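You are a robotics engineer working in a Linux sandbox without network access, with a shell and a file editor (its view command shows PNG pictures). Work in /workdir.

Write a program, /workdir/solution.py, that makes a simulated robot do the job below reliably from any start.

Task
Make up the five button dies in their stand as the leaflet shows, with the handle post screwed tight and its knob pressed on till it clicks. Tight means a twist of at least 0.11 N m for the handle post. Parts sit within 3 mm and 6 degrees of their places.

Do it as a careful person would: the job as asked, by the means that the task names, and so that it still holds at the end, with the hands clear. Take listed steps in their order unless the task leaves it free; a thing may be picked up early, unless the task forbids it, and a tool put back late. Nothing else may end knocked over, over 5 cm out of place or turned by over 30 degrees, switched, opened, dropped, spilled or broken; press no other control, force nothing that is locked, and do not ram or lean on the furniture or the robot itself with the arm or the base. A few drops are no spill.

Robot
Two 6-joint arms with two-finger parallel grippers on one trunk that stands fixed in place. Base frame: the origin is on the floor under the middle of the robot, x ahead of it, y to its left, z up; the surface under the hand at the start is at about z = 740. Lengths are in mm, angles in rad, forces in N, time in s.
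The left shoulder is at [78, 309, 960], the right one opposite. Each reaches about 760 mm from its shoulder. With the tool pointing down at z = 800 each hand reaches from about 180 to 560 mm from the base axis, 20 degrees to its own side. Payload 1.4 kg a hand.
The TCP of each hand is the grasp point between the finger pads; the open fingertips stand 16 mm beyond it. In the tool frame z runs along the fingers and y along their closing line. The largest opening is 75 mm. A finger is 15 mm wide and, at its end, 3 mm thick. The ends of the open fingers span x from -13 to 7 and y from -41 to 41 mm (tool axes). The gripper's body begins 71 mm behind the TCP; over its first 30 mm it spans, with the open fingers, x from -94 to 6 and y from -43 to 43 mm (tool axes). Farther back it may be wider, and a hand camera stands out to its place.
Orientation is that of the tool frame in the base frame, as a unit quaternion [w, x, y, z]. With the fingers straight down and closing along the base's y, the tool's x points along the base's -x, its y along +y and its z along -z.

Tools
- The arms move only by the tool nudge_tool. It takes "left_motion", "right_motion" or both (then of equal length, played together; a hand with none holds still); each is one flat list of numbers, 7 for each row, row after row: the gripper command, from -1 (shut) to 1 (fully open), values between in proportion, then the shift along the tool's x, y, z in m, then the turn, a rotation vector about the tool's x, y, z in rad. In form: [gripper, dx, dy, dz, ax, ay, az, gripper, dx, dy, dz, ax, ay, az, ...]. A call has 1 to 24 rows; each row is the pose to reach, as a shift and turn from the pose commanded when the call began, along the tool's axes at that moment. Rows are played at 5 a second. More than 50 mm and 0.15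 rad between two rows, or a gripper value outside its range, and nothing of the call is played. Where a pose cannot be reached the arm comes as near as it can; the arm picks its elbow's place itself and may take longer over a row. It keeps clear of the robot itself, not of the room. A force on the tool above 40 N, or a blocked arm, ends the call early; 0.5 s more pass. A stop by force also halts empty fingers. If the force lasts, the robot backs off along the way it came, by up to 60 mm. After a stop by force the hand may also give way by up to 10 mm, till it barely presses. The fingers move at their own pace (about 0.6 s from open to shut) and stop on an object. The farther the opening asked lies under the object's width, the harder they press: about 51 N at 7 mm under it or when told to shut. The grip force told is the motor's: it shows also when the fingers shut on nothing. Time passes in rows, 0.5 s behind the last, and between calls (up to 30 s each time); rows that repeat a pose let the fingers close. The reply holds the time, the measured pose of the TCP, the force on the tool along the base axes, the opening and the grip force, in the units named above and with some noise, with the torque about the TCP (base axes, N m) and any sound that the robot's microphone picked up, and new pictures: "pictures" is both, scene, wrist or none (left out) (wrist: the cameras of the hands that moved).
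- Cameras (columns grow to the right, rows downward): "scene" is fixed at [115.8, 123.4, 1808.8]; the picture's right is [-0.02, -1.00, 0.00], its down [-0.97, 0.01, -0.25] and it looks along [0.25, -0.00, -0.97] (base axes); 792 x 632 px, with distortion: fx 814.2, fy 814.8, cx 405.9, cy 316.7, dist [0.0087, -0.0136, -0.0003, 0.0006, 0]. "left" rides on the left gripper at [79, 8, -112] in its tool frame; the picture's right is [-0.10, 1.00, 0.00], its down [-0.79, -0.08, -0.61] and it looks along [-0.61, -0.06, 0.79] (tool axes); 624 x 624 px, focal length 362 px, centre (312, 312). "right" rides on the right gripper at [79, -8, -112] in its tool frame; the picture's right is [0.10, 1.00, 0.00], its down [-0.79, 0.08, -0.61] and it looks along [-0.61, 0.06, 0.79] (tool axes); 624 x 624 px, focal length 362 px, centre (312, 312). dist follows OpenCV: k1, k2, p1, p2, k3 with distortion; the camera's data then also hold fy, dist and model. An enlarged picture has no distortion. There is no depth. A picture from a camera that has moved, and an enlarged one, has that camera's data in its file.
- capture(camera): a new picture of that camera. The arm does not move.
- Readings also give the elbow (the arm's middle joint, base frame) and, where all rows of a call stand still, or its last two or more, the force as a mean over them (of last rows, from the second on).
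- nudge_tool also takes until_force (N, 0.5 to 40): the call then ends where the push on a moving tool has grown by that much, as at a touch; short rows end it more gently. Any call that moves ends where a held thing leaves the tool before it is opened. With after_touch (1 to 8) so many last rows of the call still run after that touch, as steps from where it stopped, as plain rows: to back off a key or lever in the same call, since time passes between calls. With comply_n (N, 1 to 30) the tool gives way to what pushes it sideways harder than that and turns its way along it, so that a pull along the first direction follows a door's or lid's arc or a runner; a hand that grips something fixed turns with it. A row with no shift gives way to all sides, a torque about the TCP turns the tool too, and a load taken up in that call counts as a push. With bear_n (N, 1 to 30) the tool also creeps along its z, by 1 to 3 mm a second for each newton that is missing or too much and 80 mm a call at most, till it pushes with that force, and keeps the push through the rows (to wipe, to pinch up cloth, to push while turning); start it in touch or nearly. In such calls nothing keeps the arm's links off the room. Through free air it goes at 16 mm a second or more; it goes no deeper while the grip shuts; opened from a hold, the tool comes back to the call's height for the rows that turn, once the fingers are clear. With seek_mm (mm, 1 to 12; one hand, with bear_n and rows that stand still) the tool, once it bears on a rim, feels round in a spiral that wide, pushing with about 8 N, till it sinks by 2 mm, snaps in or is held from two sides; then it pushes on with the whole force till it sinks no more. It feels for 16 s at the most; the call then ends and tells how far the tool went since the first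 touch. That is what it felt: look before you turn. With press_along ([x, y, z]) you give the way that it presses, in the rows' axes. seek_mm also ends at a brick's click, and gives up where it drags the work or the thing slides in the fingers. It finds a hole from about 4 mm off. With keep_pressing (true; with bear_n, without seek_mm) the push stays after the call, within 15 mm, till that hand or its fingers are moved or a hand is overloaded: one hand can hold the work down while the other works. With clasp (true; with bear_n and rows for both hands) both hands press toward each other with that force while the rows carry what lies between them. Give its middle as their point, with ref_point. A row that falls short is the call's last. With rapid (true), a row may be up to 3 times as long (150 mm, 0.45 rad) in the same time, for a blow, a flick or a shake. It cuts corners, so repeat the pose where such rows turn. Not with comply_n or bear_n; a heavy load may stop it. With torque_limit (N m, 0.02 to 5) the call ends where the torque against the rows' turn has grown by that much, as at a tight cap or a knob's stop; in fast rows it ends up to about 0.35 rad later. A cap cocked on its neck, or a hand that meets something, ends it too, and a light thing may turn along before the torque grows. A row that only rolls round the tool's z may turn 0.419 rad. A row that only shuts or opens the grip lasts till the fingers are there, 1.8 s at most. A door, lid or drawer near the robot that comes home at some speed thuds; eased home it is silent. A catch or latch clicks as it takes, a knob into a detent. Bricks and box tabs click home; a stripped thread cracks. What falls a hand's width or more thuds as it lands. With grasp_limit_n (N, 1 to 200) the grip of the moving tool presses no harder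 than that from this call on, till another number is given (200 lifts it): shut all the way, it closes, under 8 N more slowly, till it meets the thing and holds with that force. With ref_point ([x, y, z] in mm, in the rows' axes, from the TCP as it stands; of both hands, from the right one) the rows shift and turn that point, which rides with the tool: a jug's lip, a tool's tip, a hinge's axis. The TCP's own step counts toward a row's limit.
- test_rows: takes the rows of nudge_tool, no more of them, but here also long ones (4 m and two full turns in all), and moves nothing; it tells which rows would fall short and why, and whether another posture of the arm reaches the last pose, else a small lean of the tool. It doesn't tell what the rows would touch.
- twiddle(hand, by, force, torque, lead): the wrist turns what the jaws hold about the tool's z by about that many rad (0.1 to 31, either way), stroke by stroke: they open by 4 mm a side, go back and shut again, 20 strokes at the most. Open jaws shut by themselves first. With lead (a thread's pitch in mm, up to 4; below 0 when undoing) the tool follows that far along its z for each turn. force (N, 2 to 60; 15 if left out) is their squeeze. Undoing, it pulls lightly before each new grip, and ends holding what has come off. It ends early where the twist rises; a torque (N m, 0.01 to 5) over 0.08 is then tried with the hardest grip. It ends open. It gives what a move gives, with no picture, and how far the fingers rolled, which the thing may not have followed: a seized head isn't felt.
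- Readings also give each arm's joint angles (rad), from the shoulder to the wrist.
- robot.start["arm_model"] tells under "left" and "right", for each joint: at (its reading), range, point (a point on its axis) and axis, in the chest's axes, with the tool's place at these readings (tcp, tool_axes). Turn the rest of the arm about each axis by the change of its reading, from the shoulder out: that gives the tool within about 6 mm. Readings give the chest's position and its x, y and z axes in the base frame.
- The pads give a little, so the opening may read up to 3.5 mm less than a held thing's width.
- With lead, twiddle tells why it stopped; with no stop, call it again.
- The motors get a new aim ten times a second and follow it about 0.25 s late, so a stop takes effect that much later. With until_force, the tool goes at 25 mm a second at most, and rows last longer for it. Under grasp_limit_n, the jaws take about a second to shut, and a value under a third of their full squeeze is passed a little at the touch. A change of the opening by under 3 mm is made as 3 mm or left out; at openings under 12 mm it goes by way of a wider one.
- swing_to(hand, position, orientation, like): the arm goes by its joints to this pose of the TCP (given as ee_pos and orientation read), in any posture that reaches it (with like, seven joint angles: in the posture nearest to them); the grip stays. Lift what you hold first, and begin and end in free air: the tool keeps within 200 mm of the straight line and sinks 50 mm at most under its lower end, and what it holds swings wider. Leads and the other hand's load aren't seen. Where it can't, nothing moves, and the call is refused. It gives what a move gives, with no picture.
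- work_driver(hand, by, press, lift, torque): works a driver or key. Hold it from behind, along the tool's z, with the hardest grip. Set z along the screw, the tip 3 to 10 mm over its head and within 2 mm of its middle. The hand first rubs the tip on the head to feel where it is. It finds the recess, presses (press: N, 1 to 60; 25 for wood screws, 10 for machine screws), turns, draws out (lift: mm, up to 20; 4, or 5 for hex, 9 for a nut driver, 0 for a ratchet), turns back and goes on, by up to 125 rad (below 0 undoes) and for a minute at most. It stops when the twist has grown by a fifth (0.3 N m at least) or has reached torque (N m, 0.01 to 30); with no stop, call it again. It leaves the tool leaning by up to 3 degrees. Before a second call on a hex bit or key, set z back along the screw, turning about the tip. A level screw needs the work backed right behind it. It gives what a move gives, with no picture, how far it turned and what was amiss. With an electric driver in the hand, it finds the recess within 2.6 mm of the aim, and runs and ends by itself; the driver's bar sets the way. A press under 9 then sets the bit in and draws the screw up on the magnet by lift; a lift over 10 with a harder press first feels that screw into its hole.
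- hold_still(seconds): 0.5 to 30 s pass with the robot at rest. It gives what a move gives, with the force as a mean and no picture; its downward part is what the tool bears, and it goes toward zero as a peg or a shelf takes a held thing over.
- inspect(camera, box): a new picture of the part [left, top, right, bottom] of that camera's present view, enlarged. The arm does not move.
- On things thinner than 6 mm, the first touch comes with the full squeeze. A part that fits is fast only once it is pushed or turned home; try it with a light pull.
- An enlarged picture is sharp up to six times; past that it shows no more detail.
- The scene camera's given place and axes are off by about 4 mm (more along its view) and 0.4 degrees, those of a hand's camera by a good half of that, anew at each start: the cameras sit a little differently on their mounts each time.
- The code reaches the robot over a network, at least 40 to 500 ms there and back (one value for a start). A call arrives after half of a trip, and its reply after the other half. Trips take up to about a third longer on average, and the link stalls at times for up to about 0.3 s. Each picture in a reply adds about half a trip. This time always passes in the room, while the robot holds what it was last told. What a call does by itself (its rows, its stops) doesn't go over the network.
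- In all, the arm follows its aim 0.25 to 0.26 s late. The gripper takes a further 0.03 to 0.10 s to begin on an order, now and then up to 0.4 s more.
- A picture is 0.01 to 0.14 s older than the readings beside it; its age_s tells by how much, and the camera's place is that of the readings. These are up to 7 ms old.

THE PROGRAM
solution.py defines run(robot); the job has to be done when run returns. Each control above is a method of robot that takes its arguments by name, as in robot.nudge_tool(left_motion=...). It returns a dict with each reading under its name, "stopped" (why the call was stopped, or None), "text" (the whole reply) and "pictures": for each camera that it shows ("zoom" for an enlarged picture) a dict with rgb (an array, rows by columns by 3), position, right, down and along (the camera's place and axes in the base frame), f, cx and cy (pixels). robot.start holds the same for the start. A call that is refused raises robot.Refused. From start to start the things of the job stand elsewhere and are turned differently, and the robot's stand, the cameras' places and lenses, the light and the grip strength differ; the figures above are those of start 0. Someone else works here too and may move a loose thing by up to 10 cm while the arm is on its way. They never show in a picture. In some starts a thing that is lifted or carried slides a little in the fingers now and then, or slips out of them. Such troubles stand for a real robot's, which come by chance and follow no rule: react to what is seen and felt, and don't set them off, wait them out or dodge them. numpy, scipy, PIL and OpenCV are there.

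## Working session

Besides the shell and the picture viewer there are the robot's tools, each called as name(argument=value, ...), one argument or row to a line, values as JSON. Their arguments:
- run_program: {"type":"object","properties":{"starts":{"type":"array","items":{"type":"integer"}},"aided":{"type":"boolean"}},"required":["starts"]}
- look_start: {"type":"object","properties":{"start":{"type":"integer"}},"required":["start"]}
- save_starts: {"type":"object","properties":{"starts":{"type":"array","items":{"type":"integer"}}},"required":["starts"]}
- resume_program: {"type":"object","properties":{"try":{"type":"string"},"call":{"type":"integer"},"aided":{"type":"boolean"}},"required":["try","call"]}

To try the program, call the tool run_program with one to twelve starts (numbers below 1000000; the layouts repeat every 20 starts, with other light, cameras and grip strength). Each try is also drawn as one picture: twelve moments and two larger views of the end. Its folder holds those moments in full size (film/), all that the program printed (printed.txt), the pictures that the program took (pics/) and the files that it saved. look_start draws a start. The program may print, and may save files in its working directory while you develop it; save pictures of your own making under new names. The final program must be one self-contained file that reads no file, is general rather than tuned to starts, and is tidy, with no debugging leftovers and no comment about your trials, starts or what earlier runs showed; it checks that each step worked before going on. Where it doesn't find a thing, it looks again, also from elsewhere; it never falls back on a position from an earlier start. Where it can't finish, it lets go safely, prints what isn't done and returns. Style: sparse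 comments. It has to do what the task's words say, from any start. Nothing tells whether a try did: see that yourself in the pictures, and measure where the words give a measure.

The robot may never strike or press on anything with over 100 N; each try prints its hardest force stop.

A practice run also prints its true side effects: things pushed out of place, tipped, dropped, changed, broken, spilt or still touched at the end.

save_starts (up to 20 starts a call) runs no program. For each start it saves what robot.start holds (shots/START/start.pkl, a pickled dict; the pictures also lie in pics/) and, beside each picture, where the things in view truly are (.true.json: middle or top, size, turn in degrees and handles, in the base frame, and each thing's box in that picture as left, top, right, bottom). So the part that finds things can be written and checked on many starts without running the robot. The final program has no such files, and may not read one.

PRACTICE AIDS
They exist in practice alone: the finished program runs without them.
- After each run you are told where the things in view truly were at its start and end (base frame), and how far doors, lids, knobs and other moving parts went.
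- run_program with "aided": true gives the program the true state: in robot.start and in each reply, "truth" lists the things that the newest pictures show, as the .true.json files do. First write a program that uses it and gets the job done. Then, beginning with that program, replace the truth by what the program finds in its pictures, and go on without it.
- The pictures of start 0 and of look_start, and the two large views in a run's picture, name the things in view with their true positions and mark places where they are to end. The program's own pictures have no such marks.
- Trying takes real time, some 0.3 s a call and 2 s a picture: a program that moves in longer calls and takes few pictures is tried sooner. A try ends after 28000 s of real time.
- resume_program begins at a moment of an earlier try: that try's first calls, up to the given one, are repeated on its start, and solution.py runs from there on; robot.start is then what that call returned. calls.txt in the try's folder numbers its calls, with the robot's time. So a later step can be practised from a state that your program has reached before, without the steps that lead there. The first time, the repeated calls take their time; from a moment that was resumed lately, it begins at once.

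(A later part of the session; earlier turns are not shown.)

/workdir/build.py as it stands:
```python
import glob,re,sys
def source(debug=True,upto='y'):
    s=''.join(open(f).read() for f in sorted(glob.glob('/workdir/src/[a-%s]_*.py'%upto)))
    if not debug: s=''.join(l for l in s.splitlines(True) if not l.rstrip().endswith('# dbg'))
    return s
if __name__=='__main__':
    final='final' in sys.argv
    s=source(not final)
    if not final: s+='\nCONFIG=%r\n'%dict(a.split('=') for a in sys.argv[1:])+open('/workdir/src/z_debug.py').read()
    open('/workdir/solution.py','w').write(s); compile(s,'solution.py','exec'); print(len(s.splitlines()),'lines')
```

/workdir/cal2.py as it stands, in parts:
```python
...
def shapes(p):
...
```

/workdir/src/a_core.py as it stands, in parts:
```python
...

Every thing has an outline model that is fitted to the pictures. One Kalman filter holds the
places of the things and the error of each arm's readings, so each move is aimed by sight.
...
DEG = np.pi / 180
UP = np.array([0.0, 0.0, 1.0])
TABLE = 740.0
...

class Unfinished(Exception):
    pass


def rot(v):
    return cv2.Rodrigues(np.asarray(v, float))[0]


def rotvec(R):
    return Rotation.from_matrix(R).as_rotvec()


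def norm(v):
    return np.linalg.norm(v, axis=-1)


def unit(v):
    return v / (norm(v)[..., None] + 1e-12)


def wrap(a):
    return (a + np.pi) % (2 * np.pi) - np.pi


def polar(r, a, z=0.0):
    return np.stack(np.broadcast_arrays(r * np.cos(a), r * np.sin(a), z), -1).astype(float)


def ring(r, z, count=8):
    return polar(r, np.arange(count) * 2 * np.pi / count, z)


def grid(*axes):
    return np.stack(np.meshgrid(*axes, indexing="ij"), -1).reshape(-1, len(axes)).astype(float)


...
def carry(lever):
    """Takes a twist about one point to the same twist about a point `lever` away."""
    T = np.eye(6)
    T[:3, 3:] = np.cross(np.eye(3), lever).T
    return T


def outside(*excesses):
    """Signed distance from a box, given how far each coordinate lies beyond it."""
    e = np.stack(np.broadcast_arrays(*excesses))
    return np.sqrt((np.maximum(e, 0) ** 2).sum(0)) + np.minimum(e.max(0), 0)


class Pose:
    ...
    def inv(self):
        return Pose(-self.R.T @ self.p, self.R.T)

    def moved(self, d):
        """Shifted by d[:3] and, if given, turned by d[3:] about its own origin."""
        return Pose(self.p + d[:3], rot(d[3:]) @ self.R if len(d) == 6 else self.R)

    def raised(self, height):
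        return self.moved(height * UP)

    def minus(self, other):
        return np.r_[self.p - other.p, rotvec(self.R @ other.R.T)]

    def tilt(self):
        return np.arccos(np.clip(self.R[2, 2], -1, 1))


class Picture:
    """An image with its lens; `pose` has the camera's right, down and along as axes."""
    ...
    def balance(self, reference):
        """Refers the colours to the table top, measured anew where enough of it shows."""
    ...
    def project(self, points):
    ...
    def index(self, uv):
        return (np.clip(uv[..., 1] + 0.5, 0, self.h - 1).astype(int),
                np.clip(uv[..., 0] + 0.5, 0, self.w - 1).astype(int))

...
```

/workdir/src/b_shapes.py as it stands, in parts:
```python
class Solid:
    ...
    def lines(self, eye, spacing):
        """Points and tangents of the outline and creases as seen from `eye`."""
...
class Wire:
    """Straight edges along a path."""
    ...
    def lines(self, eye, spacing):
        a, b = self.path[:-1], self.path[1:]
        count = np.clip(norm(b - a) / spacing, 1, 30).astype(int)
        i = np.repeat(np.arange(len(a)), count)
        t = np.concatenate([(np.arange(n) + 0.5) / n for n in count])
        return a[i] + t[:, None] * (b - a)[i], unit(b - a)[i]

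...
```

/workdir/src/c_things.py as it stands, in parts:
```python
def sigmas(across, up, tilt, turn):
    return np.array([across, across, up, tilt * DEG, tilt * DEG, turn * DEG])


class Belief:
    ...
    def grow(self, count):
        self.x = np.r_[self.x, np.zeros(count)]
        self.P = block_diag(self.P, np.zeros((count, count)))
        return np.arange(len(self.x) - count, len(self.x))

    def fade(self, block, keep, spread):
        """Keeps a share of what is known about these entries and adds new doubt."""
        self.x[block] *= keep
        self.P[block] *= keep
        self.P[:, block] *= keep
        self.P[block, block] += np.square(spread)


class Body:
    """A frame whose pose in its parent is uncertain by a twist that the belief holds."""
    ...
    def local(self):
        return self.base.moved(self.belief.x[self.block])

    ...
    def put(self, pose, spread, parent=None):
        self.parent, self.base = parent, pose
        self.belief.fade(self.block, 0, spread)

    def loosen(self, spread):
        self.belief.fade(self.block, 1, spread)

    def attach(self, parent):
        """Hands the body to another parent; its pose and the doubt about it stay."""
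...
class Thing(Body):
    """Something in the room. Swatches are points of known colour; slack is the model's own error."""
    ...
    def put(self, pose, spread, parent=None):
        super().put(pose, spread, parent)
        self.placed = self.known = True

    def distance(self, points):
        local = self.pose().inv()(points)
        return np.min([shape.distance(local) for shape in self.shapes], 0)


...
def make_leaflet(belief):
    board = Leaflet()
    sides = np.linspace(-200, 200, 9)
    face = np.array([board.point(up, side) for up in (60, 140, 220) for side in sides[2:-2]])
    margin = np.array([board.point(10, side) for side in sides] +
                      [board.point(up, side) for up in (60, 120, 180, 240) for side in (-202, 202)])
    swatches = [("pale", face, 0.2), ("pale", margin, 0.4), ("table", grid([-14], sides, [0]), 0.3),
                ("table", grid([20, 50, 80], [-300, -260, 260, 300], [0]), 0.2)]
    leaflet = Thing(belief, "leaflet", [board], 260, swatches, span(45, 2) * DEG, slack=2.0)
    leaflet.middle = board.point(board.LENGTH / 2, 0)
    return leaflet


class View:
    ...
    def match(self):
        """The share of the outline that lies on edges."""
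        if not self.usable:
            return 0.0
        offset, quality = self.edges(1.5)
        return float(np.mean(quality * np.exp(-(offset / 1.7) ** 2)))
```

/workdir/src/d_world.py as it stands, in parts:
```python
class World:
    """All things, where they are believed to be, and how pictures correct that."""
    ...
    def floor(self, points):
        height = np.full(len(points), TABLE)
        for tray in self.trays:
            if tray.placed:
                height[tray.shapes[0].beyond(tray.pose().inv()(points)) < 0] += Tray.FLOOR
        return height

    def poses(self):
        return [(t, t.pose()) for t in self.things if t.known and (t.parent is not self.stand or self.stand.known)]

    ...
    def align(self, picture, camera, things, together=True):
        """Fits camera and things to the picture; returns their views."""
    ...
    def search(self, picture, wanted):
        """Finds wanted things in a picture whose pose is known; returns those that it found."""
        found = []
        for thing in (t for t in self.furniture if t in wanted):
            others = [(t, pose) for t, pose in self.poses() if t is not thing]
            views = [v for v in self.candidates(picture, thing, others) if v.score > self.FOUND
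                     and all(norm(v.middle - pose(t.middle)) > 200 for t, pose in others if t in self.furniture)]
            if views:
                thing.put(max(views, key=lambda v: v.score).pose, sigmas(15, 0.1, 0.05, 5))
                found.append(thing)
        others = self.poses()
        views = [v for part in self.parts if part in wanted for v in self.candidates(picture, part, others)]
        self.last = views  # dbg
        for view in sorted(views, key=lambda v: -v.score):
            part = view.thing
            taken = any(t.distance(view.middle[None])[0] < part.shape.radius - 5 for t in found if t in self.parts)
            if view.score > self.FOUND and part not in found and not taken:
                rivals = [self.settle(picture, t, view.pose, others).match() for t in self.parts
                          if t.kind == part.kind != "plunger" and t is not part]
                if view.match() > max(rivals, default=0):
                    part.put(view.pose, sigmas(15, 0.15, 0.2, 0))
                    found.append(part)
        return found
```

```bash
cd /workdir && cat > src/e_arm.py <<'E'


def tool_axes(yaw, pitch):
    """Fingers down, leaning by `pitch` toward the heading `yaw`."""
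    return rot(yaw * UP) @ rot([0, -pitch, 0]) @ np.diag([-1.0, 1, -1])


def heading(R):
    return np.arctan2(-R[..., 0, 1], R[..., 1, 1])


def finger_points(gap, points=FINGER):
    return [(points + (0, gap / 2, 0)) * (1, side, 1) for side in (1, -1)]


class Arm(Body):
    """One arm. Its pose is the hand's true one: the reading plus an error that depends on the joints."""
    JOINTS = [0, 1, 3, 4, 5, 6]
    DRIFT = sigmas(1.3, 1.3, 0.35, 0.35)
    PLAY = np.array([3.0, 1.5, 1.5, 1.5, 3.0, 3.0]) * 1e-3
    LAG = np.array([0, 0, -2.5])

    def __init__(self, robot, belief, side):
        self.robot, self.belief, self.side, self.parent = robot, belief, side, None
        start, model = robot.start, robot.start["arm_model"][side]
        chest = Pose(start["chest position"], np.transpose(start["chest axes"]))
        self.at, self.limits, points, axes = (np.array(model[k])[self.JOINTS] for k in ("at", "range", "point", "axis"))
        self.points, self.axes = chest(points), unit(axes @ chest.R.T)
        self.rest = chest @ Pose(model["tcp"], Rotation.from_matrix(np.transpose(model["tool_axes"])).as_matrix())
        self.block = belief.grow(54)
        belief.fade(self.block, 0, np.r_[np.full(6, 0.025), sigmas(4, 5, 1.3, 1.3),
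                                         np.tile(sigmas(3, 3, 0.7, 0.7), 6), self.DRIFT])
        self.q, self.held, self.opening = self.at, None, 75.0
        self.take(start)
        self.command, self.in_step = self.reading, True
        self.tone = np.array([-0.15, -0.16, 5.05])
        self.camera = Body(belief)
        self.camera.put(self.reading.inv() @ Picture(start["pictures"][side]).pose, np.zeros(6), self)
        self.fingers = Thing(belief, "fingers", [Wire(path) for path in finger_points(self.gap)], 50)
        self.fingers.put(Pose(), sigmas(2, 2.3, 0.2, 0.2), self)
        self.fingers.behind_fingers = False

    def take(self, reply):
        """Takes in the readings; the farther the joints went, the less is known of their error."""
        w, x, y, z = reply[self.side + "_orientation"]
        self.reading = Pose(reply[self.side + "_ee_pos"], Rotation.from_quat([x, y, z, w]).as_matrix())
        self.gap, self.stopped = reply[self.side + "_finger_gap"], reply["stopped"]
        self.force, self.torque = np.array(reply[self.side + "_wrist_force"]), np.array(reply[self.side + "_torque"])
        q = np.array(reply[self.side + "_joint angles"])[self.JOINTS]
        change, self.q = np.abs(q - self.q), q
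        self.basis = self.error_basis(q[None])[0]
        keep, drift = np.exp(-norm(change) / 0.7), self.block[-6:]
        self.belief.fade(drift, keep, self.DRIFT * np.sqrt(1.02 - keep ** 2))
        play = self.basis[:, :6] * np.minimum(self.PLAY, change / 2)
        self.belief.P[np.ix_(drift, drift)] += play @ play.T
        return reply

    def chain(self, q):
        """Tool positions, tool axes, Jacobians and joint origins for rows of joint angles."""
        R, t, origins, axes = np.eye(3)[None], np.zeros((len(q), 3)), [], []
        for angle, point, axis in zip((q - self.at).T, self.points, self.axes):
            origins.append(R @ point + t)
            R = R @ Rotation.from_rotvec(np.outer(angle, axis)).as_matrix()
            axes.append(R @ axis)
            t = origins[-1] - R @ point
        p = R @ self.rest.p + t
        return p, R @ self.rest.R, np.stack([np.c_[np.cross(a, p - o), a] for a, o in zip(axes, origins)], -1), origins

    def error_basis(self, q):
        same = np.tile(np.eye(6), (len(q), 1, 1))
        linear = [same * d[:, None, None] for d in (q - self.at).T]
        return np.concatenate([self.chain(q)[2], same] + linear + [same], 2)

    def pose(self):
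        return self.reading.moved(self.basis @ self.belief.x[self.block])

    def motion(self, point):
        M = np.zeros((6, len(self.belief.x)))
        M[:, self.block] = carry(point - self.pose().p) @ self.basis
        return M

    def tool(self):
        return self.fingers.pose()

    def azimuth(self, p):
        return np.arctan2(p[..., 1] - self.points[0, 1], p[..., 0] - self.points[0, 0])

    def radius(self, p):
        return norm(p[..., :2] - self.points[0, :2])

    def solve(self, goals):
        """Joint angles for true tool poses, and how much room (rad) they leave; below 0 is out of reach."""
        hands = [goal @ self.fingers.local().inv() for goal in goals]
        p, R = np.array([h.p for h in hands]), np.array([h.R for h in hands])
        q = np.tile([0, 0.5, 1.7, 0.9, np.pi / 2, 0], (len(p), 1))
        q[:, 0] = self.azimuth(p) * self.axes[0, 2]
        q[:, 5] = wrap(heading(R) - self.azimuth(p)) * np.sign(self.axes[5, 2])
        for _ in range(14):
            at, axes, J, origins = self.chain(q)
            error = self.error_basis(q) @ self.belief.x[self.block]
            turn = Rotation.from_rotvec(-error[:, 3:]) * Rotation.from_matrix(R @ axes.transpose(0, 2, 1))
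            miss = np.c_[p - error[:, :3] - at, 200 * turn.as_rotvec()]
            J[:, 3:] *= 200
            step = (J.transpose(0, 2, 1) @ np.linalg.solve(J @ J.transpose(0, 2, 1) + 30 * np.eye(6), miss[..., None]))[..., 0]
            q += step / np.maximum(1, np.abs(step).max(1) / 0.4)[:, None]
        upper, fore = unit(origins[2] - origins[1]), unit(origins[3] - origins[2])
        bend = np.arcsin(np.clip((np.cross(upper, fore) * unit(J[:, 3:, 2])).sum(1), -1, 1))
        bend = np.where((upper * fore).sum(1) > 0, np.abs(bend), 1.5)
        room = np.minimum(np.minimum(q - self.limits[:, 0], self.limits[:, 1] - q).min(1), (bend - 0.35) / 2)
        return q, np.where(norm(miss) < 1, room, -1)

    def reading_for(self, goal, q=None):
        """What the arm would read with the tool truly at `goal`, near the joint angles q."""
        basis = self.basis if q is None else self.error_basis(q[None])[0]
        return (goal @ self.fingers.local().inv()).moved(-basis @ self.belief.x[self.block])

    def play(self, commands, **options):
        """Runs through commanded poses, one to a row; False if the robot stopped short."""
        grip = float(np.clip(self.opening / 37.5 - 1, -1, 1))
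        for first in range(0, len(commands), 24):
            back, chunk = self.command.inv(), commands[first:first + 24]
            rows = [[grip, *step.p / 1000, *rotvec(step.R)] for step in (back @ pose for pose in chunk)]
            self.take(self.robot.nudge_tool(**{self.side + "_motion": np.ravel(rows).tolist()}, **options))
            self.command = chunk[-1]
            if self.stopped or options.keys() & {"bear_n", "comply_n"}:
                self.command, self.in_step = self.reading, False
            if self.stopped:
                return False
        return True

    def line(self, start, end, step, turn=0.12):
        d = end.minus(start)
        count = int(max(norm(d[:3]) / step, norm(d[3:]) / turn)) + 1
        return [start.moved(d * (i + 1) / count) for i in range(count)]

    def ease(self, *goals, step=1.5, **options):
        """Goes on slowly through true poses, keeping the lag that the joints have taken up."""
        lag = self.command.minus(self.reading)
        targets = [self.command] + [self.reading_for(goal).moved(lag) for goal in goals]
        step = max(step, sum(norm(a.p - b.p) for a, b in zip(targets, targets[1:])) / (24 - len(goals)))
        return self.play(sum((self.line(a, b, step, 0.03) for a, b in zip(targets, targets[1:])), []), **options)

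    def shift(self, d, step=8.0, **options):
        return self.play(self.line(self.command, self.command.moved(np.asarray(d, float)), step), **options)

    def grip(self, opening):
        self.opening = opening
        self.play([self.command] * 3)

    def slant(self, point):
        """The way from which places are approached, so that the shoulder's play is always taken up alike."""
        return UP + polar(0.25, self.azimuth(point) + np.pi / 2)

    def picture(self, data=None):
        picture = Picture(data or self.take(self.robot.capture(camera=self.side))["pictures"][self.side])
        self.tone = picture.balance(self.tone)
        picture.pose = self.camera.pose()
        tool = self.tool()
        for finger in finger_points(self.gap, np.r_[FINGER, FINGER_ROOT]):
            cv2.fillConvexPoly(picture.blocked, cv2.convexHull(np.int32(picture.project(tool(finger)))), 1)
        body = grid([9, -90], [-75, 75], [-58, -125])
        cv2.fillConvexPoly(picture.blocked, cv2.convexHull(np.int32(picture.project(tool(body)))), 2)
        picture.blocked = cv2.dilate(picture.blocked, np.ones((7, 7), np.uint8))
        return picture

    def cloud(self, gap):
        """Points on the hand in the tool frame, and the least room that each needs."""
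        outline = np.r_[FINGER_ROOT[1:2], FINGER, FINGER_ROOT[2:]]
        fingers = [Wire(path).lines(None, 8)[0] for path in finger_points(gap, outline)]
        backs = [Wire(path).lines(None, 10)[0] for path in finger_points(gap, np.array([(-15, 5, 4), (-70, 25, -62)]))]
        half = max(45, gap / 2 + 25)
        body = grid(np.linspace(-94, 9, 8), np.linspace(-half, half, 8), [-65])
        camera = self.camera.local()(grid([-20, 0, 20], [-20, 0, 20], [-30, 6]))
        upper = [grid([-94, 9], [-45, 0, 45], [-100]), ring(85, -165, 10) - (44, 0, 0)]
        points = np.concatenate(fingers + backs + [body, camera] + upper)
        return points, np.clip((14 - points[:, 2]) / 12, 0, 4)
E
cat > src/f_plan.py <<'E'


class Planner:
    """Chooses how the hand stands at each place and how it gets there."""
    YAWS = np.arange(0, 360, 15) * DEG
    PITCHES = np.array([-10, 0, 10, 20, 30]) * DEG
    FINGERTIP = np.array([0.5, 0, 16])

    def __init__(self, world):
        self.world = world

    def clearance(self, points, ignore=()):
        """Distance of each point from the robot's platform, the table and all that stands on it."""
        flat = points.reshape(-1, 3)
        room = np.minimum(flat[:, 2] - TABLE - 2, outside(flat[:, 0] - 158, np.abs(flat[:, 1]) - 445, flat[:, 2] - 905))
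        for thing in self.world.things:
            if thing.placed and thing not in ignore:
                near = norm(flat - thing.pose()(thing.middle)) < 1.4 * thing.radius + 30
                room[near] = np.minimum(room[near], thing.distance(flat[near]))
        return room.reshape(points.shape[:-1])

    def grasp(self, part, pitch):
        """The tool's pose in the part's frame."""
        return Pose(part.hold * UP, tool_axes(0, pitch)) @ Pose(-self.FINGERTIP)

    def costs(self, arm, part, place, grasp, yaws=YAWS):
        """How good each heading is for holding the part at this place; infinite where it won't do."""
        tools = [place @ Pose(R=rot(yaw * UP)) @ grasp for yaw in yaws]
        q, room = arm.solve(tools + [tool.raised(60) for tool in tools])
        room = room.reshape(2, -1).min(0)
        costs = np.where(room > 0.08, 0.25 / np.maximum(room, 0.08) + 0.4 * q[:len(yaws), 5] ** 2, np.inf)
        cloud, need = arm.cloud(min(part.width + 12, 75))
        for i in np.flatnonzero(np.isfinite(costs)):
            eye = tools[i](arm.camera.local().p)
            rim = place(part.depth * UP) + unit((eye - place.p) * (1, 1, 0)) * (part.shape.radius + 6)
            points = np.r_[tools[i](cloud), rim + np.outer(np.linspace(0.05, 0.8, 12), eye - rim)]
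            free = self.clearance(points, [part])
            spare = free[:len(cloud)] - need
            body = spare[cloud[:, 2] < 8].min()
            costs[i] += 6 * np.exp(-body / 4) + 1.0 * (free[len(cloud):].min() < 0) if spare.min() > 0 and body > 1 else np.inf
        return costs

    def pitch_costs(self, arm, part, place):
        if arm.radius(place.p) > 640:
            return np.full(len(self.PITCHES), np.inf)
        best = [self.costs(arm, part, place, self.grasp(part, pitch)).min() for pitch in self.PITCHES]
        return best + (np.abs(self.PITCHES) / 0.1 if part.kind == "post" else ((self.PITCHES - 0.12) / 0.3) ** 2)

    def free_spots(self, part):
        """Level places between and in the trays where the part can stand with room for the fingers."""
        world = self.world
        corners = [t.pose()(t.shapes[0].path) for t in world.trays if t.placed] + [world.stand.pose()(ring(130, 0))]
        hull = cv2.convexHull(np.float32(np.concatenate(corners)[:, :2]))
        spots = grid(np.arange(*world.AREA[0], 15), np.arange(*world.AREA[1], 15), [0])
        spots = spots[[cv2.pointPolygonTest(hull, tuple(p), True) > 35 for p in spots[:, :2]]]
        spots[:, 2] = world.floor(spots)
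        room = np.min([t.distance(spots + 5 * UP) + (8 if t in world.trays else 0)
                       for t in world.things if t.placed and t is not part], 0) - part.shape.radius
        return spots[room > 17], room[room > 17]

    def route(self, arms, part, seat):
        """The arm and pitch that take the part next, and the spot to set it down on if not its seat."""
        picks = [self.pitch_costs(arm, part, part.pose()) for arm in arms]
        seats = [self.pitch_costs(arm, part, seat) for arm in arms]
        options = [((pick + put).min(), arm, (pick + put).argmin(), None) for arm, pick, put in zip(arms, picks, seats)]
        if min(option[0] for option in options) > 5:
            spots, room = self.free_spots(part)
            giver, taker = np.argmin([c.min() for c in picks]), np.argmin([c.min() for c in seats])
            worth = (np.abs(arms[giver].radius(spots) - 330) ** 2 + np.abs(arms[taker].radius(spots) - 330) ** 2) / 1e4
            worth += np.maximum(30 - room, 0) / 8 + np.maximum(270 - spots[:, 0], 0) / 25
            for _ in range(5 if len(spots) else 0):
                spot = Pose(spots[worth.argmin()])
                worth[norm(spots - spot.p) < 40] += 100
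                first = picks[giver] + self.pitch_costs(arms[giver], part, spot)
                second = self.pitch_costs(arms[taker], part, spot) + seats[taker]
                options.append((0.3 * first.min() + second.min() + 2.5, arms[giver], first.argmin(), spot))
        cost, arm, pitch, spot = min(options, key=lambda option: option[0])
        note("route", part.name, arm.side, round(cost, 1), self.PITCHES[pitch] / DEG, spot and spot.p, np.array([o[0] for o in options]))  # dbg
        if not np.isfinite(cost):
            raise Unfinished(f"no hand can bring the {part.name} to its place")
        return arm, self.PITCHES[pitch], spot

    def path(self, arm, goal, last=14.0):
        """Commands that rise, cross no higher than needed and come down to `last` mm short of the goal."""
        start, near = arm.tool(), goal.moved(last * arm.slant(goal.p))
        (q,), (room,) = arm.solve([near])
        if room < 0:
            raise Mishap("a pose is out of reach")
        count = int(max(norm(near.p - start.p) / 16, np.abs(q - arm.q).max() / 0.07)) + 2
        t = np.linspace(0, 1, count)[:, None]
        joints = arm.q + t * (q - arm.q)
        errors = arm.error_basis(joints) @ arm.belief.x[arm.block]
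        tools = [Pose(p, R).moved(e) @ arm.fingers.local() for p, R, e in zip(*arm.chain(joints)[:2], errors)]
        ends = (1 - t) * start.minus(tools[0]) + t * near.minus(tools[-1])
        tools = [tool.moved(d) for tool, d in zip(tools, ends)]
        cloud = arm.cloud(max(arm.gap, arm.opening))[0]
        if arm.held:
            body = [ring(arm.held.shape.radius, z, 10) for z in (0, arm.held.shape.height / 2)]
            cloud = np.r_[cloud, (start.inv() @ arm.held.pose())(np.concatenate(body))]
        heights, ignore = np.array([tool.p[2] for tool in tools]), [t for t in self.world.parts if t.parent is arm]
        points = np.array([tool(cloud) for tool in tools])
        crossing = norm((near.p - start.p)[:2]) > 25
        lifts = np.maximum(TABLE + 58 - points[..., 2].min(1), 0) * crossing
        margin = 14 if crossing or abs(q[5] - arm.q[5]) > 0.2 else 1
        todo = np.arange(count)
        while len(todo) and lifts.max() < 220:
            todo = todo[self.clearance(points[todo] + lifts[todo, None, None] * UP, ignore).min(1) < margin]
            lifts[todo] += 7
        need = np.pad(heights + lifts, 2, "edge")
        need = np.max([need[i:i + count] for i in range(5)], 0)
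        need = np.minimum(np.maximum.accumulate(need), np.maximum.accumulate(need[::-1])[::-1])
        way = [arm.reading_for(tool.raised(z - tool.p[2]), at) for tool, z, at in zip(tools, need, joints)]
        way[0] = way[0].raised(4 * crossing)
        rows = arm.line(arm.command, way[0], 12) + way[:1]
        for pose in way[1:] + way[-1:]:
            rows += arm.line(rows[-1], pose, 30)
        rows += arm.line(rows[-1], arm.reading_for(near, q).moved(arm.LAG), 12)
        return rows, arm.reading_for(goal, q).moved(arm.LAG)
E
cat > src/g_job.py <<'E'


class Job:
    def __init__(self, robot):
        self.robot, self.world = robot, World()
        self.stand, self.planner = self.world.stand, Planner(self.world)
        self.arms = [Arm(robot, self.world.belief, side) for side in ("left", "right")]
        self.scene, self.scene_tone = Body(self.world.belief), self.arms[0].tone
        self.scene.put(Picture(robot.start["pictures"]["scene"]).pose, sigmas(3, 6, 0.3, 0.3))
        self.done = []

    def missing(self, things=None):
        return [thing for thing in things or self.world.things if not thing.known]

    def overview(self, data=None):
        picture = Picture(data or self.robot.capture(camera="scene")["pictures"]["scene"])
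        self.scene_tone, picture.pose = picture.balance(self.scene_tone), self.scene.pose()
        found = self.world.search(picture, self.missing(self.world.furniture))
        views = self.world.align(picture, self.scene, found, together=False)
        show("scene", picture, views)  # dbg

    def look(self, arm, wanted=(), picture=None):
        """Corrects the belief by a picture, and searches it for wanted things that are not in their places."""
        world, picture = self.world, picture or arm.picture()
        for part in world.parts:
            if part.parent is None:
                part.loosen(sigmas(0.1, 0, 0, 0))
        before = arm.tool()  # dbg
        things = [t for t, _ in world.poses() if t is not world.leaflet and (t.behind_fingers or t is arm.held)]
        views = world.align(picture, arm.camera, things)
        for view in views:
            if view.share > 0.5 and view.scale > 0.9 and view.thing.parent is None and view.match() < world.SEEN:
                view.thing.known = False
                note("lost", view.thing.name, view.match())  # dbg
        found = world.search(picture, self.missing(wanted)) if wanted else []
        views = [v for v in views if v.thing.known] + world.align(picture, arm.camera, found, together=False)
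        for thing in found:
            thing.loosen(sigmas(1.5, 0, 0, 0))
        show(arm.side, picture, views, arm.tool().minus(before), found)  # dbg
        return {view.thing: view.match() for view in views}

    def travel(self, arm, goal):
        for other in self.arms:
            if other is not arm and min(norm((other.tool().p - p)[:2]) for p in (goal.p, arm.tool().p)) < 330:
                self.park(other)
        self.go(arm, goal)

    def go(self, arm, goal):
        rows, end = self.planner.path(arm, goal)
        if not (arm.play(rows) and arm.play(arm.line(arm.command, end, 1.6), until_force=25)):
            raise Mishap(f"the {arm.side} arm was stopped: {arm.stopped}")
        note("went", arm.side, len(rows), "lag", arm.command.minus(arm.reading)[:3], "off", arm.tool().minus(goal)[:3])  # dbg
        if not arm.in_step or norm(arm.command.p - arm.reading.p) > 9:
            arm.command, arm.in_step = arm.reading.moved(arm.LAG), True

    def park(self, arm):
        turn = np.copysign(40 * DEG, arm.points[0, 1])
        goal = Pose(arm.points[0] * (1, 1, 0) + polar(290, turn, TABLE + 200), tool_axes(turn, 0))
        if norm(goal.p - arm.tool().p) > 40:
            self.go(arm, goal)

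    def view_from_above(self, point, wanted, height=165):
        arm = min(self.arms, key=lambda a: a.radius(point))
        turn, r = arm.azimuth(point), arm.radius(point)
        spot = arm.points[0] * (1, 1, 0) + polar(np.clip(r, 230, 410), turn, TABLE + height)
        goal = Pose(spot, tool_axes(turn, np.clip((r - 380) / 400, 0, 0.4)))
        while self.planner.clearance(goal(arm.cloud(75)[0])).min() < 20 and goal.p[2] < TABLE + 280:
            goal = goal.raised(15)
        if arm.solve([goal.raised(15)])[1][0] > 0.03:
            self.travel(arm, goal)
            return self.look(arm, wanted)

    def find(self, things):
        """Looks from one place after another until these things are known."""
        world = self.world
        sweep = [np.array([x, y, TABLE]) for x in (380, 250, 500) for y in (100, 260, -80, 440, -260, 600, -420)]
        for lap in range(2):
            spots = [t.pose().p for t in self.missing(things) if t.placed]
            spots += [t.pose()([x, 0, 0]) for x in (-55, 70) for t in world.trays if t.known]
            for spot in spots + sweep:
                if not self.missing(things):
                    return
                self.view_from_above(spot, self.missing(), 165 - 40 * lap)
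        if self.missing(things):
            raise Unfinished("not found: " + ", ".join(t.name for t in self.missing(things)))

    def survey(self):
        pictures = self.robot.start["pictures"]
        self.overview(pictures["scene"])
        for arm in self.arms:
            picture = arm.picture(pictures[arm.side])
            picture.blocked[:] = 0
            views = self.world.align(picture, arm.camera, [arm.fingers], together=False)
            show("fingers", picture, views, arm.fingers.local().minus(Pose()))  # dbg
        if self.missing(self.world.furniture):
            for arm in self.arms:
                self.park(arm)
            self.overview()
        for thing in self.world.trays + [self.stand]:
            for x in (-55, 70) if thing is not self.stand else (0,):
                if thing.known:
                    self.view_from_above(thing.pose()([x, 0, 0]), self.world.things)
        self.find(self.world.things)

    def seat(self, part, height=0.0):
        return Pose(self.stand.pose()(part.seat + height * UP))

    def pick(self, arm, part, pitch):
        grasp = self.planner.grasp(part, pitch)
        arm.opening = min(part.width + 18, 75)
        for _ in range(4):
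            costs = self.planner.costs(arm, part, part.pose(), grasp)
            if not np.isfinite(costs.min()):
                raise Mishap(f"no room to grasp the {part.name}")
            goal = part.pose() @ Pose(R=rot(self.planner.YAWS[costs.argmin()] * UP)) @ grasp
            rise = part.shape.height - part.hold + 14
            self.travel(arm, goal.raised(rise - 10).moved(10 * arm.slant(goal.p)))
            planned = part.pose()
            seen = self.look(arm, [part])
            if not part.known or seen.get(part, 0) < self.world.SEEN:
                part.known = False
                raise Mishap(f"the {part.name} is not where it was")
            goal = goal.moved(part.pose().p - planned.p)
            if norm((goal.p - arm.tool().p)[:2]) < 12:
                break
        else:
            raise Mishap(f"the hand did not get over the {part.name}")
        if not arm.ease(goal.raised(rise - 12), goal, step=2.5, until_force=20):
            arm.shift(rise * UP)
            raise Mishap(f"the fingers met something at the {part.name}")
        note("at grasp off", arm.tool().minus(goal)[:3], "lag", arm.command.minus(arm.reading)[:3])  # dbg
        arm.grip(0)
        note("gap", arm.gap, part.width)  # dbg
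        if not -4.5 < arm.gap - part.width < 1.5:
            arm.grip(min(part.width + 18, 75))
            arm.shift(rise * UP)
            part.known = False
            raise Mishap(f"the fingers missed the {part.name}")
        arm.held, part.behind_fingers = part, False
        part.loosen(sigmas(1.2, 0.2, 1.5, 0))
        self.look(arm)
        part.attach(arm)
        part.loosen(sigmas(0.15, 0.15, 0.4, 0.4))
        note("in hand", (arm.tool().inv() @ part.pose())(part.hold * UP), (arm.tool().inv() @ part.pose()).R[:, 2])  # dbg

    def in_hand(self, arm):
        """The tool's pose in the held part's frame, turned to heading 0."""
        grasp = arm.held.pose().inv() @ arm.tool()
        return Pose(R=rot(-heading(grasp.R) * UP)) @ grasp

    def aim(self, arm, place, yaw):
        return Pose(place.p, rot(yaw * UP)) @ self.in_hand(arm)

    def check_hold(self, arm):
        part = arm.held
        if arm.gap < part.width - 6:
            part.put(Pose(part.pose().p * (1, 1, 0) + TABLE * UP), sigmas(50, 1, 1, 0))
            arm.held, part.known, part.behind_fingers = None, False, True
            raise Mishap(f"the {part.name} slipped out of the fingers")

    def bring(self, arm, place, height):
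        """Carries the held part to `height` over a place and looks; returns the hand's heading."""
        part = arm.held
        for _ in range(4):
            planned = place()
            costs = self.planner.costs(arm, part, planned, self.in_hand(arm))
            if not np.isfinite(costs.min()):
                raise Mishap(f"no room to put the {part.name}")
            yaw = self.planner.YAWS[costs.argmin()]
            try:
                self.travel(arm, self.aim(arm, planned.raised(height).moved(10 * arm.slant(planned.p)), yaw))
            finally:
                self.check_hold(arm)
            self.look(arm, [self.stand])
            note("in hand", (arm.tool().inv() @ part.pose())(part.hold * UP), (arm.tool().inv() @ part.pose()).R[:, 2])  # dbg
            if norm((place().p - part.pose().p)[:2]) < 12:
                return yaw
        raise Mishap(f"the {part.name} did not get over its place")

    def let_go(self, arm):
        part = arm.held
        part.attach(None)
        arm.grip(min(part.width + 12, 75))
        arm.held, part.behind_fingers = None, True
        arm.shift((part.shape.height - part.hold + 16) * UP)

    def set_down(self, arm, spot):
        part = arm.held
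        yaw = self.bring(arm, lambda: spot, 6)
        arm.ease(self.aim(arm, spot.raised(3), yaw), self.aim(arm, spot.raised(-3), yaw), until_force=20)
        note("set down", part.pose().p - spot.p, arm.force)  # dbg
        self.let_go(arm)
        part.put(Pose(part.pose().p * (1, 1, 0) + spot.p[2] * UP), sigmas(2.5, 0.15, 0.2, 0))

    def enter(self, arm):
        """Brings the held part's foot into what guides it; returns the hand's heading."""
        part = arm.held
        yaw = self.bring(arm, lambda: self.seat(part), part.depth + 2)
        slant = arm.slant(part.pose().p)
        for attempt in range(8):
            arm.ease(self.aim(arm, self.seat(part, part.depth + 2), yaw))
            note("above", part.pose().p - self.seat(part, part.depth).p)  # dbg
            self.look(arm)
            off = part.pose().p - self.seat(part, part.depth).p
            note("above seen", off, part.pose().tilt() / DEG)  # dbg
            if norm(off[:2]) < 0.9 or attempt % 3 == 2:
                arm.shift(-(off[2] + 7) * UP, 1.5, until_force=25)
                note("pushed", part.pose().p - self.seat(part, part.depth).p, arm.force)  # dbg
                if part.pose().p[2] < self.seat(part, part.depth - 3).p[2] or part.kind == "post":
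                    return yaw
                self.look(arm)
                note("blocked", part.pose().p - self.seat(part, part.depth).p)  # dbg
            hover = self.aim(arm, self.seat(part, part.depth + 2), yaw).moved(10 * slant)
            self.go(arm, hover)
            self.check_hold(arm)
            self.look(arm)
        raise Mishap(f"the {part.name} does not go in")

    def seated(self, arm, part):
        part.put(Pose(part.seat), sigmas(0.5, 4, 3, 0), self.stand)
        seen = self.look(arm, [self.stand])
        pose = part.local()
        note("seated?", part.name, pose.p - part.seat, pose.tilt() / DEG, seen.get(part))  # dbg
        if seen.get(part, 0) > self.world.SEEN and norm(pose.p - part.seat) < 2 and pose.tilt() < 4 * DEG:
            part.put(Pose(np.r_[pose.p[:2], part.seat[2]]), sigmas(0.25, 0.15, 0.4, 0), self.stand)
            return True
        return False

    def drop_in(self, arm):
        part = arm.held
        self.enter(arm)
        arm.shift((self.seat(part).p[2] - part.pose().p[2] - 3) * UP, 2.0, until_force=25)
        note("home", part.pose().p - self.seat(part).p, arm.force)  # dbg
        self.let_go(arm)

    def screw(self, arm):
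        part = arm.held
        self.enter(arm)
        self.look(arm)
        note("on stud", part.pose().p - self.seat(part).p)  # dbg
        checkpoint(self, "screw")  # dbg
        raise Unfinished("screw")

    def fit(self, part):
        for _ in range(8):
            arm = None
            try:
                self.find([self.stand, part])
                arm, pitch, spot = self.planner.route(self.arms, part, self.seat(part))
                self.pick(arm, part, pitch)
                if spot:
                    self.set_down(arm, spot)
                    continue
                self.screw(arm) if part.kind == "post" else self.drop_in(arm)
                if self.seated(arm, part):
                    return
                raise Unfinished("not seated")
            except Mishap as mishap:
                print(mishap)
                if arm and arm.held:
                    raise Unfinished("still held")
        raise Unfinished(f"the {part.name} could not be fitted")

    def work(self):
        if not self.stand.placed:
            self.survey()
        for part in self.world.parts:
            if part not in self.done:
                checkpoint(self, part.name)  # dbg
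                self.fit(part)
                self.done.append(part)
        for arm in self.arms:
            self.park(arm)


def run(robot):
    job = Job(robot)
    try:
        job.work()
    except Unfinished as reason:
        print("Not finished:", reason)
E
python3 - <<'E'
s=open('/workdir/src/a_core.py').read()
s=s.replace('''class Unfinished(Exception):
    pass
''','''class Mishap(Exception):
    """A step went wrong and can be tried anew."""


class Unfinished(Exception):
    """The job cannot go on."""
''')
open('/workdir/src/a_core.py','w').write(s)
s=open('/workdir/src/d_world.py').read()
s=s.replace("if view.match() > max(rivals, default=0):","if 1.12 * view.match() > max(rivals, default=0):")
s=s.replace("if t.kind == part.kind != \"plunger\" and t is not part]","if t.kind == part.kind != \"plunger\" and t is not part]")
s=s.replace("if view.score > self.FOUND and part not in found and not taken:","if view.score > self.FOUND + 0.1 * (part.kind not in (\"anvil\", \"knob\")) and part not in found and not taken:")
open('/workdir/src/d_world.py','w').write(s)
s=open('/workdir/src/c_things.py').read()
s=s.replace("slack=2.0","slack=4.0")
open('/workdir/src/c_things.py','w').write(s)
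E
cat > src/z_debug.py <<'E'
import pickle as _pk, time as _tm, traceback as _tb, io as _io, os as _os, sys as _sys
np.set_printoptions(suppress=True, linewidth=220, precision=2)
_S = dict(n=0, log=[], out=None, t0=_tm.time(), t=0.0, truth={})
def note(*a):
    s = '%4d ' % _S['n'] + ' '.join('%.2f' % x if isinstance(x, float) else str(x) for x in a)
    if _S['out'] is None: _S['out'] = open('notes.txt', 'w')
    _S['out'].write(s + '\n'); _S['out'].flush()
_print = print
def print(*a): note('PRINT', *a); _print(_S['n'], *a)
def _short(t): return t.kind[0] + str(list(DIES).index(t.colour)) if getattr(t, 'colour', '') else t.name
def show(tag, picture, views, d=None, found=()):
    note('look', tag, ' '.join('%s%s:%.0f' % ('+' if v.thing in found else '', _short(v.thing), 100 * v.match()) + ('/%.1f' % v.share if v.share < .6 else '') for v in views), *(() if d is None else (d[:3].round(1), (d[3:] / DEG).round(1))))
    im = cv2.resize(picture.rgb[:, :, ::-1].astype(np.uint8), None, fx=2, fy=2, interpolation=cv2.INTER_CUBIC)
    for v in views:
        for u in v.uv: cv2.circle(im, tuple(np.rint((u * 2 + .5) * 16).astype(int)), 20, (255, 0, 255) if v.thing.behind_fingers else (255, 255, 0), -1, cv2.LINE_AA, 4)
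    cv2.imwrite('o%04d_%s.jpg' % (_S['n'], tag), im, [cv2.IMWRITE_JPEG_QUALITY, 85])
    _S['log'].append(('look', _S['n'], tag, (picture.pose.p, picture.pose.R), [(v.thing.name, v.pose.p, v.pose.R, v.match(), v.share) for v in views]))
class _P(_pk.Pickler):
    def persistent_id(self, o):
        if isinstance(o, _Robot): return 'robot'
        if isinstance(o, type) and globals().get(o.__name__) is o and o.__module__ == Job.__module__: return o.__name__
class _U(_pk.Unpickler):
    def persistent_load(self, k): return _S['robot'] if k == 'robot' else globals()[k]
def checkpoint(job, tag):
    note('=====', tag, 'sim %.0f real %.0f cpu %.0f' % (_S['t'], _tm.time() - _S['t0'], _tm.process_time()))
    job.world.last = None
    with open('cp%04d.pkl' % _S['n'], 'wb') as f: _P(f).dump(job)
    _dump()
def _dump(): _pk.dump(_S['log'], open('log.pkl', 'wb'))
class _Robot:
    def __init__(self, r): self.r, self.start, self.Refused = r, r.start, r.Refused
    def __getattr__(self, k):
        f = getattr(self.r, k)
        def call(**a):
            try: r = f(**a)
            except self.Refused as e: note('REFUSED', k, e); raise
            finally: _S['n'] += 1
            _S['t'] = r.get('time_s', _S['t'])
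            c = {x: y for x, y in r.items() if x != 'pictures'}; c['pictures'] = {x: {u: w for u, w in y.items() if u != 'rgb'} for x, y in (r.get('pictures') or {}).items()}
            _S['log'].append(('call', _S['n'], k, a, c))
            extra = [l for l in r['text'].splitlines() if not l.startswith(('left_', 'right_', 'time_s', 'chest'))]
            if extra and k != 'capture': note('   text', k, ' | '.join(extra)[:400])
            return r
        return call
_run = run
def run(robot):
    _S['robot'] = r = _Robot(robot)
    try:
        if 'cp' in CONFIG:
            job = _U(open('/workdir/runs/' + CONFIG['cp'], 'rb')).load(); _S['n'] = int(CONFIG['cp'][-8:-4])
            globals()['Job'].__new__ = staticmethod(lambda c, *a: job); Job.__init__ = lambda *a: None
        if 'exp' in CONFIG: exec(open('/workdir/' + CONFIG['exp']).read(), globals()); experiment(Job(r))
        else: _run(r)
    except Exception:
        note(_tb.format_exc()); _print(_tb.format_exc()[-600:])
    note('END sim %.0f real %.0f cpu %.0f' % (_S['t'], _tm.time() - _S['t0'], _tm.process_time())); _dump()
E
python3 build.py
cat > t3.py <<'E'
import pickle,time,os,sys
exec(open('/workdir/solution.py').read())
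os.makedirs('/tmp/t3',exist_ok=True); O=pickle.load(open('m3.pkl','rb')); os.chdir('/tmp/t3')
def note(*a): _print(*a)
class R:
    Refused=KeyError
for i in eval(sys.argv[1]):
    r=R(); r.start=pickle.load(open(f'/workdir/shots/{i}/start.pkl','rb')); job=Job(r); w=job.world; job.overview(r.start['pictures']['scene'])
    T={k:Pose(*v) for k,v in O[i].items()}; d=T['p1'].p-T['s0'].p; F=Pose(T['p1'].p,rot([0,0,np.arctan2(d[1],d[0])])); T['post']=Pose(F([92,0,0])); T['knob']=Pose(F([-92,-74,0])); T.setdefault('p4',Pose(F([92,-74,0])))
    d=T['a0'].p-T['s1'].p
    w.trays[0].put(Pose(F.p-4*UP,F.R),np.zeros(6)); w.trays[1].put(Pose(T['s3'].p-4*UP,rot([0,0,np.arctan2(d[1],d[0])])),np.zeros(6)); w.stand.put(T['stand'],np.zeros(6))
    for p in w.parts: p.put(T[_short(p)],np.zeros(6))
    for p in w.parts:
        t=time.time()
        try:
            for k in range(3):
                arm,pitch,spot=job.planner.route(job.arms,p,job.seat(p))
                if not spot: break
                p.put(spot,np.zeros(6))
        except Unfinished as e: _print('XXXXXXXX',e)
        p.put(Pose(p.seat),np.zeros(6),w.stand)
    _print('time',time.time()-t)
E
OPENBLAS_NUM_THREADS=1 python3 t3.py "[0]"
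```

```text
1382 lines
look scene stand:80 leaflet:76 tray:74 tray:70
route post right 4.0 0.0 [275.  40. 740.] [  inf 11.72  4.02  3.98  4.2   4.66  5.34]
route post left 1.0 0.0 None [ 0.98 11.76]
route black anvil left 1.6 10.0 None [1.55  inf]
route blue anvil right 4.1 10.0 [275.  -5. 740.] [ inf 6.45 4.06 4.16 4.12 4.25 4.55]
route blue anvil left 1.3 10.0 None [1.27 6.46]
route red anvil left 1.4 10.0 None [1.37  inf]
route green anvil left 3.5 20.0 None [3.47 4.47]
route yellow anvil left 2.1 0.0 None [2.08  inf]
route black sleeve left 3.4 20.0 None [3.41  inf]
route blue sleeve left 1.3 10.0 None [1.34  inf]
route red sleeve right 2.5 20.0 None [6.09 2.54]
route green sleeve left 2.1 10.0 None [2.06  inf]
route yellow sleeve left 2.4 10.0 None [2.39  inf]
route black plunger left 1.3 10.0 None [1.32  inf]
route blue plunger right 4.0 10.0 [275.  -5. 740.] [5.56 5.03 4.02 4.09 4.19 4.3  4.24]
route blue plunger left 1.2 10.0 None [1.23 5.09]
route red plunger left 1.2 10.0 None [1.17  inf]
route green plunger left 1.9 10.0 None [1.87  inf]
route yellow plunger right 3.9 10.0 [275.  -5. 740.] [ inf  inf 3.87 3.98 3.95 4.14 4.07]
route yellow plunger left 1.1 10.0 None [1.06  inf]
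route knob right 4.1 10.0 [275.  -5. 740.] [5.98 6.3  4.15 4.28 4.69 4.37 4.38]
route knob left 1.2 10.0 None [1.22 5.65]
time 2.618978500366211
```

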